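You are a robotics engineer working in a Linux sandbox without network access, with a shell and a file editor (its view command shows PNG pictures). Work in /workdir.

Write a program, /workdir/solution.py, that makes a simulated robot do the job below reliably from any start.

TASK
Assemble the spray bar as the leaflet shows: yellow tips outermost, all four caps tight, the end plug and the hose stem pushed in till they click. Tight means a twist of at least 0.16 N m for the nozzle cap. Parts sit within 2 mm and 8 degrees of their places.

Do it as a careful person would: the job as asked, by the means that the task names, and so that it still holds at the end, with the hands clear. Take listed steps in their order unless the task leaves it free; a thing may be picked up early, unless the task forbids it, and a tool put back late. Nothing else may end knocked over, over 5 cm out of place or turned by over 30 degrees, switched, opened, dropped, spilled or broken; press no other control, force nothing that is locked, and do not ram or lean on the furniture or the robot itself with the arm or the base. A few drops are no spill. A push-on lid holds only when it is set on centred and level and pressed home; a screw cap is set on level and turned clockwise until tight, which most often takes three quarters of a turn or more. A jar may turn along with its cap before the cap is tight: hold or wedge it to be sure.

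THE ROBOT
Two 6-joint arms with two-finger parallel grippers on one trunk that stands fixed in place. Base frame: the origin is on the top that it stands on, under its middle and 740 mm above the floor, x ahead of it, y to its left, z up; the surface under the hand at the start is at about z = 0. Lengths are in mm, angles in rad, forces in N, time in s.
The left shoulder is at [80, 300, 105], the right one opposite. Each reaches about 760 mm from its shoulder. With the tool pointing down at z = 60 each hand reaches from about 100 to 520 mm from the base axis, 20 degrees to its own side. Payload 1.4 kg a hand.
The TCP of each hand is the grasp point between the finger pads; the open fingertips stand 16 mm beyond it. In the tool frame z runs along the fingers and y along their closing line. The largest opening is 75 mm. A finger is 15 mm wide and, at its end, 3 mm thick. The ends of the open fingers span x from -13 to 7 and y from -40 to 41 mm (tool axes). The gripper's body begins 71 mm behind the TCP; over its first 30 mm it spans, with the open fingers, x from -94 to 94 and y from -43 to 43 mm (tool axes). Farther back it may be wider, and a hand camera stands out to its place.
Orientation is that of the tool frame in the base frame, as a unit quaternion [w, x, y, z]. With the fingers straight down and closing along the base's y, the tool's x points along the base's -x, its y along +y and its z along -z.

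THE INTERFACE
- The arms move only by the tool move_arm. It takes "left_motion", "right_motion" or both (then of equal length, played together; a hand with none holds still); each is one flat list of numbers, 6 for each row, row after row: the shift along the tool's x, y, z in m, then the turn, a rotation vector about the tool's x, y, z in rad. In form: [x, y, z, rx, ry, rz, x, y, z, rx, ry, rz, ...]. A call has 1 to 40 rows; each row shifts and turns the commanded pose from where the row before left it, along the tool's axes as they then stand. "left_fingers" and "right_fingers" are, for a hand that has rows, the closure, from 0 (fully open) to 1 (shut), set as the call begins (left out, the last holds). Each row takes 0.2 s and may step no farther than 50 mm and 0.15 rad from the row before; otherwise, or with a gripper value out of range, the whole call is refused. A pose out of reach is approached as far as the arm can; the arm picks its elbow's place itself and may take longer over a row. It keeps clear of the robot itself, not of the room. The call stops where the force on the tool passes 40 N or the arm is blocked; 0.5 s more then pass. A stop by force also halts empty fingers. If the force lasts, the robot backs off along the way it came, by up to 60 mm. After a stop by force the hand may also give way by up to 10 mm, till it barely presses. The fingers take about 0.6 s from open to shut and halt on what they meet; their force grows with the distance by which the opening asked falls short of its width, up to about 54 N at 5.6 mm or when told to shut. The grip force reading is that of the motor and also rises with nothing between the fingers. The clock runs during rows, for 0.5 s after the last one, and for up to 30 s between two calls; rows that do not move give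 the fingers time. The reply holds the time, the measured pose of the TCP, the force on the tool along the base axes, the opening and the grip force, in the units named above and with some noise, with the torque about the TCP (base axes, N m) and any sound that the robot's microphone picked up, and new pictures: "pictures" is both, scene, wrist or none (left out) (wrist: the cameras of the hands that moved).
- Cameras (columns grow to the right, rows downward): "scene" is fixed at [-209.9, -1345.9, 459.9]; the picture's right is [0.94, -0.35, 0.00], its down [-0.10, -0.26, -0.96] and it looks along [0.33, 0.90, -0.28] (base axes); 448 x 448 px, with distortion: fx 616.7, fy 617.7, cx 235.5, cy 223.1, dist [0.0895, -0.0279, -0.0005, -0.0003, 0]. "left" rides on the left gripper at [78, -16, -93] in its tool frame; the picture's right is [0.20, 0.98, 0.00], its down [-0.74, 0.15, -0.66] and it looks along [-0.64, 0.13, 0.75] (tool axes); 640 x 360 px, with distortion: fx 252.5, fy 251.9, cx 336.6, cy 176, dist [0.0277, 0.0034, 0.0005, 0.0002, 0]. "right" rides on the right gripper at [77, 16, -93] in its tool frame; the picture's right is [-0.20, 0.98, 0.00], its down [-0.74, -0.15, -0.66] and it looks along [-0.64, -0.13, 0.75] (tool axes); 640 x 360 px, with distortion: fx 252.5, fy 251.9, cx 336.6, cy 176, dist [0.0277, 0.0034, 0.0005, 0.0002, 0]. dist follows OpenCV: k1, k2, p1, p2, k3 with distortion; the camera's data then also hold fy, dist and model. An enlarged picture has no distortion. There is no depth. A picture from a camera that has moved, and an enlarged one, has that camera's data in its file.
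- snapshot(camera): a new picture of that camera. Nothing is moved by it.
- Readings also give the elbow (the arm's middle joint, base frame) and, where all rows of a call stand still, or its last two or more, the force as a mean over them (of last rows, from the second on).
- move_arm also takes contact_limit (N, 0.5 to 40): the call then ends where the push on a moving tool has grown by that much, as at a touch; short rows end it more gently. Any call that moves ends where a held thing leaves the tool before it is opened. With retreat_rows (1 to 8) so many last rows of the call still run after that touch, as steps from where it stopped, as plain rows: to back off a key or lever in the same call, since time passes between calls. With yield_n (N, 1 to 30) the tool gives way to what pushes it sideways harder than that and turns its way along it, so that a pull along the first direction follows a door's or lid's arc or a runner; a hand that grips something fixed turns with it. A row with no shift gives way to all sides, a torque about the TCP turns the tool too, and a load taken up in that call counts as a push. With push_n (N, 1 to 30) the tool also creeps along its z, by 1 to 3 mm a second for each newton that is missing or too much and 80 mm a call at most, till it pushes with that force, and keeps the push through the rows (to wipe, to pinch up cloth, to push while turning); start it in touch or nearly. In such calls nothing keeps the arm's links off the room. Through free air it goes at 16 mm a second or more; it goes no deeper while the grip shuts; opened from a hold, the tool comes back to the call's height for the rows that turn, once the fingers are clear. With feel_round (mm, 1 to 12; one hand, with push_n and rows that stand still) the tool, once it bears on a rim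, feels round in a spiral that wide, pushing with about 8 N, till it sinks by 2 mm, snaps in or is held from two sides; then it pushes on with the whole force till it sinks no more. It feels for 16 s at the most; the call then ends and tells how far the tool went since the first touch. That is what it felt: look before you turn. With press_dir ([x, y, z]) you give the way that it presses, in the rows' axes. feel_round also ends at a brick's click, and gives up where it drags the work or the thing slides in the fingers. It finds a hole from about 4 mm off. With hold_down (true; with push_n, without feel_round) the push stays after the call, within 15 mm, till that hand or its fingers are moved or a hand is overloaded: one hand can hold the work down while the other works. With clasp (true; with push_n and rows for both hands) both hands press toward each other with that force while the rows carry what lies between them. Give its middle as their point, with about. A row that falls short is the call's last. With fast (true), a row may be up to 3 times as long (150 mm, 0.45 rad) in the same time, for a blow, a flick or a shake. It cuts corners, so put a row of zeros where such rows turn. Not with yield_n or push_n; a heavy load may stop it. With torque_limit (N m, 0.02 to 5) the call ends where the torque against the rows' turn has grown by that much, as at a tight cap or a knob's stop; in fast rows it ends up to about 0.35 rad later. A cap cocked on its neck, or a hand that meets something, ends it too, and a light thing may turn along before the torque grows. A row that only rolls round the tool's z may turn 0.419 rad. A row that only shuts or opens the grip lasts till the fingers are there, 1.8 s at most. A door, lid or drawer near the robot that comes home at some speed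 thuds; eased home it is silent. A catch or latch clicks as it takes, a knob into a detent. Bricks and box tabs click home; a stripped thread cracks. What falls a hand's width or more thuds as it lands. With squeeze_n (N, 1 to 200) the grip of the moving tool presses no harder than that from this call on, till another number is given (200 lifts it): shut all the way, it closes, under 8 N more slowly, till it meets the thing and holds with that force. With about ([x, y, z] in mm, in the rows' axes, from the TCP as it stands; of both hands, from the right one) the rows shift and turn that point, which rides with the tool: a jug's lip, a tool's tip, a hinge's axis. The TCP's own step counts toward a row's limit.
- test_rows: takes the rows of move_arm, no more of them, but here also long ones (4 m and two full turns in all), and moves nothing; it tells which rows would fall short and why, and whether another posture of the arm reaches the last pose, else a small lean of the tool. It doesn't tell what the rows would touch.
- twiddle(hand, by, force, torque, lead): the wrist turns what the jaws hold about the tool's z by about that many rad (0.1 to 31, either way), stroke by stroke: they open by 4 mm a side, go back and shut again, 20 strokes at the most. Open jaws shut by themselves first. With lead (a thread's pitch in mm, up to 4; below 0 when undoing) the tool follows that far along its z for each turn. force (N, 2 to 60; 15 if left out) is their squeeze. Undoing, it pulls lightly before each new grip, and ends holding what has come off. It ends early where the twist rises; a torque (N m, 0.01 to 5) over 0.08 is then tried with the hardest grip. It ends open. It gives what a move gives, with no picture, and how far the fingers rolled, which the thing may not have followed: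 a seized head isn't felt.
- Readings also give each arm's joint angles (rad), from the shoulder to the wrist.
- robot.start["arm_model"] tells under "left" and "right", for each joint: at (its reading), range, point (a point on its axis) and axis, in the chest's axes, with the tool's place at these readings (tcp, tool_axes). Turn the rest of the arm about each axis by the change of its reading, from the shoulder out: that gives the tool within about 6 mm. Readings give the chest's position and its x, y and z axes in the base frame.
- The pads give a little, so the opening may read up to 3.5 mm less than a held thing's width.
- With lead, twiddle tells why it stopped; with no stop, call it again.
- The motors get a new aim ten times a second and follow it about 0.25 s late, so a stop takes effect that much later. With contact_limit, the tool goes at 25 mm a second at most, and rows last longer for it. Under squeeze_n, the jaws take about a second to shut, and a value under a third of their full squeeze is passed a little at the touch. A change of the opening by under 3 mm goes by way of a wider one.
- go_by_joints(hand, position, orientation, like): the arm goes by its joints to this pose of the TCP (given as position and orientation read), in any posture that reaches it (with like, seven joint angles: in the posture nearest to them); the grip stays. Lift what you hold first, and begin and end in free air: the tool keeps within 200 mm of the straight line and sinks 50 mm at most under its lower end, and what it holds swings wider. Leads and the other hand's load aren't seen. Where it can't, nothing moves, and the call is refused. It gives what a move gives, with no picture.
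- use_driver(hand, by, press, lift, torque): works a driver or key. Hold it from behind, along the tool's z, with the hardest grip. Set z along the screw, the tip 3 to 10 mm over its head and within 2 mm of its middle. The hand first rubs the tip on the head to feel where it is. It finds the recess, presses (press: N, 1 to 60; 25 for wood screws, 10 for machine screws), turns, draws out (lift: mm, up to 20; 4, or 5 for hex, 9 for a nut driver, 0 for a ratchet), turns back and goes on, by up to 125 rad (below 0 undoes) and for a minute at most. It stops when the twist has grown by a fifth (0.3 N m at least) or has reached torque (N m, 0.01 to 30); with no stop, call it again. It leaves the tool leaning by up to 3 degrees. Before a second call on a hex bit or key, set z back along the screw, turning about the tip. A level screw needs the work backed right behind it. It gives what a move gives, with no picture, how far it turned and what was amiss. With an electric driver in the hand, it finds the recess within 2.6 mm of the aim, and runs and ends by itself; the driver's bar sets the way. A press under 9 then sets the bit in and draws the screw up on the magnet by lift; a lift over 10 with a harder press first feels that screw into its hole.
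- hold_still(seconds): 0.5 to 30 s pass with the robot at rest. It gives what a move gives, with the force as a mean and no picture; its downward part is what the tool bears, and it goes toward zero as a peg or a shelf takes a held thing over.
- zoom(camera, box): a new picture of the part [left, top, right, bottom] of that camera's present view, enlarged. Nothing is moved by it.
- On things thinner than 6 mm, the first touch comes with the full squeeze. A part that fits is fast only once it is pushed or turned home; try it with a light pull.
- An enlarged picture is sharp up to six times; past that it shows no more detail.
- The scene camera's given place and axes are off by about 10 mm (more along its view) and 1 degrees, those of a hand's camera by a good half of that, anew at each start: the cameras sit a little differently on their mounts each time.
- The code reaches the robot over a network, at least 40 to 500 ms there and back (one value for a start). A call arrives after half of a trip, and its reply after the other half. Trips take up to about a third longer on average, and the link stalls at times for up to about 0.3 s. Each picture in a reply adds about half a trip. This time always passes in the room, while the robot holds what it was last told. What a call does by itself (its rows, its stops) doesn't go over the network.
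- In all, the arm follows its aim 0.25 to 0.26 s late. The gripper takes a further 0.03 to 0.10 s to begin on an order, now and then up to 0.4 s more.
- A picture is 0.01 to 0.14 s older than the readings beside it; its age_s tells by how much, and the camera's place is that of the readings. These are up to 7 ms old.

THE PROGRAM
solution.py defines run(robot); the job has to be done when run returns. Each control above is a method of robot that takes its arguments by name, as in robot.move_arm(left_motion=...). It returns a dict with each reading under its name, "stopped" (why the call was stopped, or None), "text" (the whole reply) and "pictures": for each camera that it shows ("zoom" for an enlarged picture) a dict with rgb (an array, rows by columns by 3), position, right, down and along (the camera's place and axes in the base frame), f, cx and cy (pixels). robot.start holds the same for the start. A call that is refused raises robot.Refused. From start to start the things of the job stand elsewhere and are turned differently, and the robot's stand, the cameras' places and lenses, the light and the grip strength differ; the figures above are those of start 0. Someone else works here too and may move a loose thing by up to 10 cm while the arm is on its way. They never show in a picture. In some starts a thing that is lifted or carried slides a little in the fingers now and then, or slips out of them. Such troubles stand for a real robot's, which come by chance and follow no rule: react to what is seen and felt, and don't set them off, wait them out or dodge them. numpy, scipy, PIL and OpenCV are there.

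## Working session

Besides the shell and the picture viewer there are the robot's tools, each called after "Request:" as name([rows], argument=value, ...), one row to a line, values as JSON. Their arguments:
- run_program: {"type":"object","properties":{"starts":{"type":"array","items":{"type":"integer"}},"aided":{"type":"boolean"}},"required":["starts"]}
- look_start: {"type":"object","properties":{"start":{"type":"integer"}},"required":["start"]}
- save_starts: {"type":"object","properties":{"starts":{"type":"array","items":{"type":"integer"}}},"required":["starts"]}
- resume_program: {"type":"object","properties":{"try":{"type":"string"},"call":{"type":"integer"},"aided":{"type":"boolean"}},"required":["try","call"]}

Start 0 reads:
time_s: 0.0
left_position: [394.7, 297.0, 111.3]
left_orientation: [-0.017, -0.001, 1.0, -0.002]
left_force: [-0.2, 0.0, 0.9]
left_moment: [0.02, 0.0, -0.01]
left_width: 75.2
left_finger_force: 0.1
left_joint angles: [0.007, 0.45, 0.0, 1.332, 1.395, 1.567, 0.009]
left_elbow: [194.3, 299.8, 343.2]
right_position: [396.1, -296.3, 119.4]
right_orientation: [-0.02, 0.004, 1.0, 0.002]
right_force: [0.9, 0.2, 0.5]
right_moment: [-0.03, -0.01, 0.0]
right_width: 74.8
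right_finger_force: 0.1
right_joint angles: [0.007, 0.464, 0.0, 1.281, 1.436, 1.567, 0.016]
right_elbow: [196.4, -297.0, 339.6]
chest position: [0.1, 0.0, 105.0]
chest axes: [[1.0, 0.0, 0.0], [0.0, 1.0, 0.0], [0.0, 0.0, 1.0]]
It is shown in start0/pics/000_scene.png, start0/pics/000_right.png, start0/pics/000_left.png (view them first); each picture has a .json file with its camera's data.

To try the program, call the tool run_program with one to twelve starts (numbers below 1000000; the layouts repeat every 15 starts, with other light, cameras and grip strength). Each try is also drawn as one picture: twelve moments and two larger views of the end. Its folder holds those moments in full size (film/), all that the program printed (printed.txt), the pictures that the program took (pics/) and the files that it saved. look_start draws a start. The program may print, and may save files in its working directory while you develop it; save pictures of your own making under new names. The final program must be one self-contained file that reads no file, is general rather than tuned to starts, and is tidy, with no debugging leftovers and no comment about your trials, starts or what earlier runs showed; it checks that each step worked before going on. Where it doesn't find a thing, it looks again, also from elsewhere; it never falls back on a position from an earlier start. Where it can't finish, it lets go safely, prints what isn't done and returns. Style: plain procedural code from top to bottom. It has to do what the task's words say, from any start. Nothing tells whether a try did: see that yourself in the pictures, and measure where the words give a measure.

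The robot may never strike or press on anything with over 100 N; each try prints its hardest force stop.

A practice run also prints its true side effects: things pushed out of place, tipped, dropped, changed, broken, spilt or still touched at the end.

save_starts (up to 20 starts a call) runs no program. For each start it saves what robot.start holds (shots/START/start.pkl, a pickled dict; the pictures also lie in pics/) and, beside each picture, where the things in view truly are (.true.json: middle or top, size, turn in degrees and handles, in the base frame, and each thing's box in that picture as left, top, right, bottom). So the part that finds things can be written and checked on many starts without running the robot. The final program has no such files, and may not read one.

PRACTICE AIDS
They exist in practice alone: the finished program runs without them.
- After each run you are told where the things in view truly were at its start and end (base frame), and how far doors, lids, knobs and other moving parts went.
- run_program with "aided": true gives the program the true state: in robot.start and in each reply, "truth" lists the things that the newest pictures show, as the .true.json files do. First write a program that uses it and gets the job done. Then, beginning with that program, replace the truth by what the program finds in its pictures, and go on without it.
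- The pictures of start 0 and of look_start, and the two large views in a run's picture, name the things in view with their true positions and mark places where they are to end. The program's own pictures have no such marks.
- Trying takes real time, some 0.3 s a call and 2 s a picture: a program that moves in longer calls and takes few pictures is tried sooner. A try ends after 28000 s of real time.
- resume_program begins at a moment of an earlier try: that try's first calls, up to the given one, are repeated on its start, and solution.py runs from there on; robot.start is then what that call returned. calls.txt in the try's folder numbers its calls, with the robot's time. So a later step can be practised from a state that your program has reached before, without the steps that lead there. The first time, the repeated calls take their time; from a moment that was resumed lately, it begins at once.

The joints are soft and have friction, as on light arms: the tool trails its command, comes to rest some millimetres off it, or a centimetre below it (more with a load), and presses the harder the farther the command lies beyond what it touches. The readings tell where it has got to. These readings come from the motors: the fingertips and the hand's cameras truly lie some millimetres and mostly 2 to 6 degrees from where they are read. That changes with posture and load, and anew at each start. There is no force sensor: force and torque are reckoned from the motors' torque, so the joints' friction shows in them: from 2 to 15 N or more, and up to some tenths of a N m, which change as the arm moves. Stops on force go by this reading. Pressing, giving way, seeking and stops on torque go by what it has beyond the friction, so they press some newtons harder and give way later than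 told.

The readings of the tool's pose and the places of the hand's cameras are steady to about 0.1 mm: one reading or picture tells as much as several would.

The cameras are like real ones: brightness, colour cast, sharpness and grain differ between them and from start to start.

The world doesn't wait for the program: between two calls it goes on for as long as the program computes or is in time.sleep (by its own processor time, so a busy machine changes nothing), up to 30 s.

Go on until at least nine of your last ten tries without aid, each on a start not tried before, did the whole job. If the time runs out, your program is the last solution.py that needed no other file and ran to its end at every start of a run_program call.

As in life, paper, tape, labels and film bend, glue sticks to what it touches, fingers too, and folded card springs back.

```bash
cd /workdir; ls -laR . | head -50; cat start0/pics/*.json; nproc; free -g; python3 -c "import cv2, numpy, scipy; print(cv2.__version__, numpy.__version__, scipy.__version__)"
```

```text
.:
total 16
drwxr-xr-x  4 agent agent 4096 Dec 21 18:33 .
drwxr-xr-x 22 root  root  4096 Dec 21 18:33 ..
drwxr-xr-x  2 agent agent 4096 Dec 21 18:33 pics
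drwxr-xr-x  3 agent agent 4096 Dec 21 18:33 start0

./pics:
total 8
drwxr-xr-x 2 agent agent 4096 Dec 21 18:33 .
drwxr-xr-x 4 agent agent 4096 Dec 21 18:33 ..

./start0:
total 12
drwxr-xr-x 3 agent agent 4096 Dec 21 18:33 .
drwxr-xr-x 4 agent agent 4096 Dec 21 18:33 ..
drwxr-xr-x 2 agent agent 4096 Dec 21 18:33 pics

./start0/pics:
total 780
drwxr-xr-x 2 agent agent   4096 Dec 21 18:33 .
drwxr-xr-x 3 agent agent   4096 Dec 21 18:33 ..
-rw-r--r-- 1 agent agent    272 Jan  1  1970 000_left.json
-rw-r--r-- 1 agent agent 239078 Jan  1  1970 000_left.png
-rw-r--r-- 1 agent agent    275 Jan  1  1970 000_right.json
-rw-r--r-- 1 agent agent 270556 Jan  1  1970 000_right.png
-rw-r--r-- 1 agent agent    276 Jan  1  1970 000_scene.json
-rw-r--r-- 1 agent agent 259301 Jan  1  1970 000_scene.png
{"position": [321.1, 281.9, 208.5], "right": [-0.2049, 0.9788, 0.0046], "down": [0.7609, 0.1563, 0.6297], "along": [0.6156, 0.1324, -0.7768], "f": 252.5, "cx": 336.6, "cy": 176.0, "fy": 251.9, "dist": [0.0277, 0.0034, 0.0005, 0.0002, 0], "model": "radial", "age_s": 0.075}{"position": [323.4, -280.3, 212.8], "right": [0.2117, 0.9774, -0.0044], "down": [0.7633, -0.1625, 0.6253], "along": [0.6104, -0.1358, -0.7804], "f": 252.5, "cx": 336.6, "cy": 176.0, "fy": 251.9, "dist": [0.0277, 0.0034, 0.0005, 0.0002, 0], "model": "radial", "age_s": 0.065}{"position": [-209.9, -1345.9, 459.9], "right": [0.9382, -0.346, 0.0], "down": [-0.0977, -0.2648, -0.9593], "along": [0.332, 0.9001, -0.2822], "f": 616.7, "cx": 235.5, "cy": 223.1, "fy": 617.7, "dist": [0.0895, -0.0279, -0.0005, -0.0003, 0], "model": "radial", "age_s": 0.091}2
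               total        used        free      shared  buff/cache   available
Mem:               3           0           3           0           0           3
Swap:              0           0           0
4.12.0 2.3.5 1.16.1
```

View /workdir/start0/pics/000_scene.png

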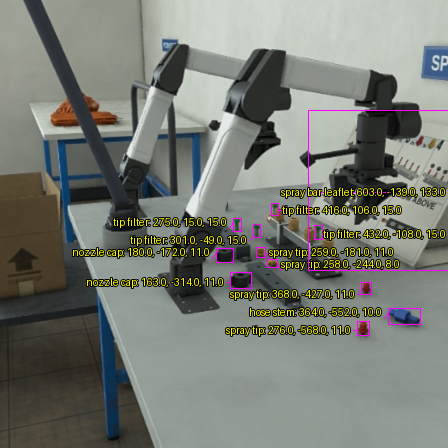

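View /workdir/start0/pics/000_right.png

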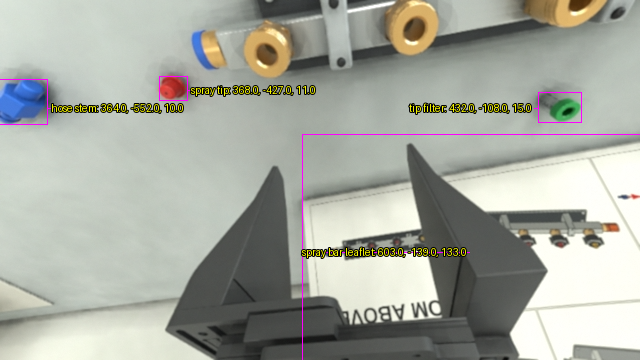

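View /workdir/start0/pics/000_left.png

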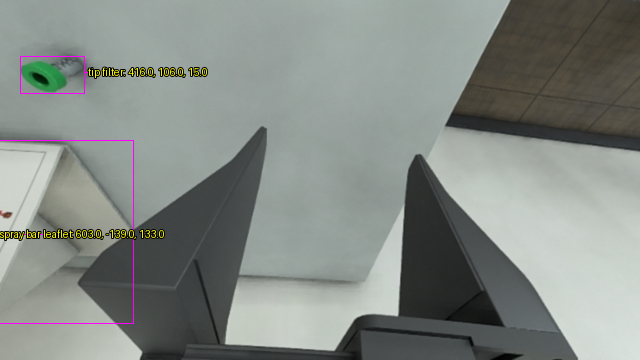

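Request:
save_starts(starts=[0,1,2,3,4,5,6,7,8,9,10,11,12,13,14])

```text
shots/0: start.pkl, pics/000_scene.true.json, pics/000_right.true.json, pics/000_left.true.json
shots/1: start.pkl, pics/000_scene.true.json, pics/000_right.true.json, pics/000_left.true.json
shots/2: start.pkl, pics/000_scene.true.json, pics/000_right.true.json, pics/000_left.true.json
shots/3: start.pkl, pics/000_scene.true.json, pics/000_right.true.json, pics/000_left.true.json
shots/4: start.pkl, pics/000_scene.true.json, pics/000_right.true.json, pics/000_left.true.json
shots/5: start.pkl, pics/000_scene.true.json, pics/000_right.true.json, pics/000_left.true.json
shots/6: start.pkl, pics/000_scene.true.json, pics/000_right.true.json, pics/000_left.true.json
shots/7: start.pkl, pics/000_scene.true.json, pics/000_right.true.json, pics/000_left.true.json
shots/8: start.pkl, pics/000_scene.true.json, pics/000_right.true.json, pics/000_left.true.json
shots/9: start.pkl, pics/000_scene.true.json, pics/000_right.true.json, pics/000_left.true.json
shots/10: start.pkl, pics/000_scene.true.json, pics/000_right.true.json, pics/000_left.true.json
shots/11: start.pkl, pics/000_scene.true.json, pics/000_right.true.json, pics/000_left.true.json
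shots/12: start.pkl, pics/000_scene.true.json, pics/000_right.true.json, pics/000_left.true.json
shots/13: start.pkl, pics/000_scene.true.json, pics/000_right.true.json, pics/000_left.true.json
shots/14: start.pkl, pics/000_scene.true.json, pics/000_right.true.json, pics/000_left.true.json
```

```bash
cd /workdir; ls shots/0 shots/0/pics; cat shots/0/pics/*.true.json; python3 -c "
import pickle
s=pickle.load(open('shots/0/start.pkl','rb'))
for k,v in s.items():
    if k=='pictures':
        for c,p in v.items(): print(c,{a:(b.shape if hasattr(b,'shape') else b) for a,b in p.items()})
    else: print(k,repr(v))
"
```

```text
shots/0:
pics
start.pkl

shots/0/pics:
000_left.json
000_left.png
000_left.true.json
000_right.json
000_right.png
000_right.true.json
000_scene.json
000_scene.png
000_scene.true.json
{"time_s": 0.0, "things": [{"name": "tip filter", "centre": [416.0, 106.0, 15.0], "size": [18.0, 17.0, 30.0], "yaw": 86.0, "tilt": 0, "foot_top_z": [0.0, 30.0], "box": [20, 56, 84, 93]}, {"name": "spray tip", "centre": [258.0, -244.0, 8.0], "size": [18.0, 18.0, 21.0], "yaw": 47.0, "tilt": 104, "foot_top_z": [-5.0, 21.0]}, {"name": "tip filter", "centre": [301.0, -49.0, 15.0], "size": [18.0, 17.0, 30.0], "yaw": -117.0, "tilt": 0, "foot_top_z": [0.0, 30.0]}, {"name": "spray tip", "centre": [276.0, -568.0, 11.0], "size": [18.0, 18.0, 21.0], "yaw": 135.0, "tilt": 0, "foot_top_z": [0.0, 21.0]}, {"name": "tip filter", "centre": [432.0, -108.0, 15.0], "size": [18.0, 17.0, 30.0], "yaw": -137.0, "tilt": 0, "foot_top_z": [0.0, 30.0]}, {"name": "spray tip", "centre": [368.0, -427.0, 11.0], "size": [18.0, 18.0, 21.0], "yaw": 80.0, "tilt": 0, "foot_top_z": [0.0, 21.0]}, {"name": "tip filter", "centre": [275.0, 15.0, 15.0], "size": [18.0, 17.0, 30.0], "yaw": 47.0, "tilt": 0, "foot_top_z":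 [0.0, 30.0]}, {"name": "spray tip", "centre": [259.0, -181.0, 11.0], "size": [18.0, 18.0, 21.0], "yaw": 159.0, "tilt": 0, "foot_top_z": [0.0, 21.0]}, {"name": "nozzle cap", "centre": [163.0, -314.0, 11.0], "size": [42.0, 30.0, 22.0], "yaw": 174.0, "tilt": 0, "foot_top_z": [0.0, 22.0]}, {"name": "nozzle cap", "centre": [180.0, -172.0, 11.0], "size": [42.0, 30.0, 22.0], "yaw": 14.0, "tilt": 0, "foot_top_z": [0.0, 22.0]}, {"name": "hose stem", "centre": [364.0, -552.0, 10.0], "size": [20.0, 23.0, 51.0], "yaw": 170.0, "tilt": 90, "foot_top_z": [0.0, 20.0]}, {"name": "spray bar leaflet", "centre": [603.0, -139.0, 133.0], "size": [420.0, 193.0, 265.0], "yaw": -86.0, "tilt": 0, "foot_top_z": [0.0, 265.0], "box": [-12, 140, 133, 323]}]}{"time_s": 0.0, "things": [{"name": "tip filter", "centre": [416.0, 106.0, 15.0], "size": [18.0, 17.0, 30.0], "yaw": 86.0, "tilt": 0, "foot_top_z": [0.0, 30.0]}, {"name": "spray tip", "centre": [258.0, -244.0, 8.0], "size": [18.0, 18.0, 21.0], "yaw": 47.0, "tilt": 104, "foot_top_z": [-5.0, 21.0]}, {"name": "tip filter", "centre": [301.0, -49.0, 15.0], "size": [18.0, 17.0, 30.0], "yaw": -117.0, "tilt": 0, "foot_top_z": [0.0, 30.0]}, {"name": "spray tip", "centre": [276.0, -568.0, 11.0], "size": [18.0, 18.0, 21.0], "yaw": 135.0, "tilt": 0, "foot_top_z": [0.0, 21.0]}, {"name": "tip filter", "centre": [432.0, -108.0, 15.0], "size": [18.0, 17.0, 30.0], "yaw": -137.0, "tilt": 0, "foot_top_z": [0.0, 30.0], "box": [538, 92, 581, 122]}, {"name": "spray tip", "centre": [368.0, -427.0, 11.0], "size": [18.0, 18.0, 21.0], "yaw": 80.0, "tilt": 0, "foot_top_z": [0.0, 21.0], "box": [159, 76, 187, 100]}, {"name": "tip filter", "centre": [275.0, 15.0, 15.0], "size": [18.0, 17.0, 30.0], "yaw": 47.0, "tilt": 0, "foot_top_z": [0.0, 30.0]}, {"name": "spray tip", "centre":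 [259.0, -181.0, 11.0], "size": [18.0, 18.0, 21.0], "yaw": 159.0, "tilt": 0, "foot_top_z": [0.0, 21.0]}, {"name": "nozzle cap", "centre": [163.0, -314.0, 11.0], "size": [42.0, 30.0, 22.0], "yaw": 174.0, "tilt": 0, "foot_top_z": [0.0, 22.0]}, {"name": "nozzle cap", "centre": [180.0, -172.0, 11.0], "size": [42.0, 30.0, 22.0], "yaw": 14.0, "tilt": 0, "foot_top_z": [0.0, 22.0]}, {"name": "hose stem", "centre": [364.0, -552.0, 10.0], "size": [20.0, 23.0, 51.0], "yaw": 170.0, "tilt": 90, "foot_top_z": [0.0, 20.0], "box": [-7, 79, 47, 124]}, {"name": "spray bar leaflet", "centre": [603.0, -139.0, 133.0], "size": [420.0, 193.0, 265.0], "yaw": -86.0, "tilt": 0, "foot_top_z": [0.0, 265.0], "box": [302, 134, 689, 373]}]}{"time_s": 0.0, "things": [{"name": "tip filter", "centre": [416.0, 106.0, 15.0], "size": [18.0, 17.0, 30.0], "yaw": 86.0, "tilt": 0, "foot_top_z": [0.0, 30.0], "box": [271, 203, 278, 215]}, {"name": "spray tip", "centre": [258.0, -244.0, 8.0], "size": [18.0, 18.0, 21.0], "yaw": 47.0, "tilt": 104, "foot_top_z": [-5.0, 21.0], "box": [267, 259, 277, 267]}, {"name": "tip filter", "centre": [301.0, -49.0, 15.0], "size": [18.0, 17.0, 30.0], "yaw": -117.0, "tilt": 0, "foot_top_z": [0.0, 30.0], "box": [253, 224, 260, 237]}, {"name": "spray tip", "centre": [276.0, -568.0, 11.0], "size": [18.0, 18.0, 21.0], "yaw": 135.0, "tilt": 0, "foot_top_z": [0.0, 21.0], "box": [357, 321, 369, 335]}, {"name": "tip filter", "centre": [432.0, -108.0, 15.0], "size": [18.0, 17.0, 30.0], "yaw": -137.0, "tilt": 0, "foot_top_z": [0.0, 30.0], "box": [314, 225, 322, 239]}, {"name": "spray tip", "centre": [368.0, -427.0, 11.0], "size": [18.0, 18.0, 21.0], "yaw": 80.0, "tilt": 0, "foot_top_z": [0.0, 21.0], "box": [361, 282, 371, 294]}, {"name": "tip filter", "centre": [275.0, 15.0, 15.0], "size": [18.0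, 17.0, 30.0], "yaw": 47.0, "tilt": 0, "foot_top_z": [0.0, 30.0], "box": [233, 218, 241, 231]}, {"name": "spray tip", "centre": [259.0, -181.0, 11.0], "size": [18.0, 18.0, 21.0], "yaw": 159.0, "tilt": 0, "foot_top_z": [0.0, 21.0], "box": [256, 247, 265, 257]}, {"name": "nozzle cap", "centre": [163.0, -314.0, 11.0], "size": [42.0, 30.0, 22.0], "yaw": 174.0, "tilt": 0, "foot_top_z": [0.0, 22.0], "box": [230, 272, 251, 288]}, {"name": "nozzle cap", "centre": [180.0, -172.0, 11.0], "size": [42.0, 30.0, 22.0], "yaw": 14.0, "tilt": 0, "foot_top_z": [0.0, 22.0], "box": [216, 248, 233, 262]}, {"name": "hose stem", "centre": [364.0, -552.0, 10.0], "size": [20.0, 23.0, 51.0], "yaw": 170.0, "tilt": 90, "foot_top_z": [0.0, 20.0], "box": [388, 308, 420, 324]}, {"name": "spray bar leaflet", "centre": [603.0, -139.0, 133.0], "size": [420.0, 193.0, 265.0], "yaw": -86.0, "tilt": 0, "foot_top_z": [0.0, 265.0], "box": [308, 110, 472, 270]}]}stopped None
text 'time_s: 0.0\nleft_position: [394.7, 297.0, 111.3]\nleft_orientation: [-0.017, -0.001, 1.0, -0.002]\nleft_force: [-0.2, 0.0, 0.9]\nleft_moment: [0.02, 0.0, -0.01]\nleft_width: 75.2\nleft_finger_force: 0.1\nleft_joint angles: [0.007, 0.45, 0.0, 1.332, 1.395, 1.567, 0.009]\nleft_elbow: [194.3, 299.8, 343.2]\nright_position: [396.1, -296.3, 119.4]\nright_orientation: [-0.02, 0.004, 1.0, 0.002]\nright_force: [0.9, 0.2, 0.5]\nright_moment: [-0.03, -0.01, 0.0]\nright_width: 74.8\nright_finger_force: 0.1\nright_joint angles: [0.007, 0.464, 0.0, 1.281, 1.436, 1.567, 0.016]\nright_elbow: [196.4, -297.0, 339.6]\nchest position: [0.1, 0.0, 105.0]\nchest axes: [[1.0, 0.0, 0.0], [0.0, 1.0, 0.0], [0.0, 0.0, 1.0]]'
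time_s 0.0
left_position [394.7, 297.0, 111.3]
left_orientation [-0.017, -0.001, 1.0, -0.002]
left_force [-0.2, 0.0, 0.9]
left_moment [0.02, 0.0, -0.01]
left_width 75.2
left_finger_force 0.1
left_joint angles [0.007, 0.45, 0.0, 1.332, 1.395, 1.567, 0.009]
left_elbow [194.3, 299.8, 343.2]
right_position [396.1, -296.3, 119.4]
right_orientation [-0.02, 0.004, 1.0, 0.002]
right_force [0.9, 0.2, 0.5]
right_moment [-0.03, -0.01, 0.0]
right_width 74.8
right_finger_force 0.1
right_joint angles [0.007, 0.464, 0.0, 1.281, 1.436, 1.567, 0.016]
right_elbow [196.4, -297.0, 339.6]
chest position [0.1, 0.0, 105.0]
chest axes [[1.0, 0.0, 0.0], [0.0, 1.0, 0.0], [0.0, 0.0, 1.0]]
scene {'position': (3,), 'right': (3,), 'down': (3,), 'along': (3,), 'f': 616.7, 'cx': 235.5, 'cy': 223.1, 'fy': 617.7, 'dist': (5,), 'model': 'radial', 'age_s': 0.091, 'rgb': (448, 448, 3)}
right {'position': (3,), 'right': (3,), 'down': (3,), 'along': (3,), 'f': 252.5, 'cx': 336.6, 'cy': 176.0, 'fy': 251.9, 'dist': (5,), 'model': 'radial', 'age_s': 0.065, 'rgb': (360, 640, 3)}
left {'position': (3,), 'right': (3,), 'down': (3,), 'along': (3,), 'f': 252.5, 'cx': 336.6, 'cy': 176.0, 'fy': 251.9, 'dist': (5,), 'model': 'radial', 'age_s': 0.075, 'rgb': (360, 640, 3)}
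arm_model {'left': {'at': [0.00628, 0.45012, 0.0, 1.33204, 1.39399, 1.56748, 0.00803], 'range': [[-2.58309, 3.01942], [-1.53589, 2.05949], [0.0, 0.0], [0.03491, 3.05433], [-1.53589, 1.53589], [0.03491, 3.10669], [-2.05949, 2.05949]], 'point': [[60.0, 300.0, -40.9], [80.0, 299.9, 0.0], [80.0, 299.9, 0.0], [194.9, 299.1, 237.7], [447.0, 297.6, 245.0], [483.9, 297.4, 169.6], [443.2, 297.5, 135.7]], 'axis': [[0.0, 0.0, -1.0], [0.0062, 1.0, 0.0], [0.0, 0.0, 0.0], [0.0062, 1.0, 0.0], [0.0062, 1.0, 0.0], [0.9994, -0.0062, -0.0347], [0.0347, 0.0032, 0.9994]], 'slides': [False, False, False, False, False, False, False], 'tcp': [394.7, 297.0, 6.3], 'tool_axes': [[-0.9994, -0.0019, 0.0347], [-0.002, 1.0, -0.0031], [-0.0347, -0.0032, -0.9994]]}, 'right': {'at': [0.00663, 0.46426, 0.0, 1.28055, 1.43728, 1.56696, 0.01606], 'range': [[-2.58309, 3.01942], [-1.53589, 2.05949], [0.0, 0.0], [0.03491, 3.05433], [-1.53589, 1.53589], [0.03491, 3.10669], [-2.05949, 2.05949]], 'point': [[60.0, -300.0, -40.9], [80.0, -299.8, 0.0], [80.0, -299.8, 0.0], [198.2, -299.1, 236.1], [449.9, -297.4, 252.8], [486.4, -297.2, 177.2], [445.5, -297.3, 143.6]], 'axis': [[0.0, 0.0, 1.0], [-0.0066, 1.0, 0.0], [0.0, 0.0, 0.0], [-0.0066, 1.0, 0.0], [-0.0066, 1.0, 0.0], [-0.9992, -0.0066, 0.0404], [-0.0405, 0.0036, -0.9992]], 'slides': [False, False, False, False, False, False, False], 'tcp': [396.2, -296.4, 14.4], 'tool_axes': [[-0.9991, 0.0094, 0.0405], [0.0095, 1.0, 0.0032], [-0.0405, 0.0036, -0.9992]]}}
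```

```bash
cd /workdir; python3 -c "
from PIL import Image
W=Image.new('RGB',(448*4,448*2))
for i in range(8):
    W.paste(Image.open(f'shots/{i}/pics/000_scene.png'),((i%4)*448,(i//4)*448))
W.save('/tmp/a.png')
W=Image.new('RGB',(448*4,448*2))
for i in range(7):
    W.paste(Image.open(f'shots/{i+8}/pics/000_scene.png'),((i%4)*448,(i//4)*448))
W.save('/tmp/b.png')
"
```

```text
(no output)
```

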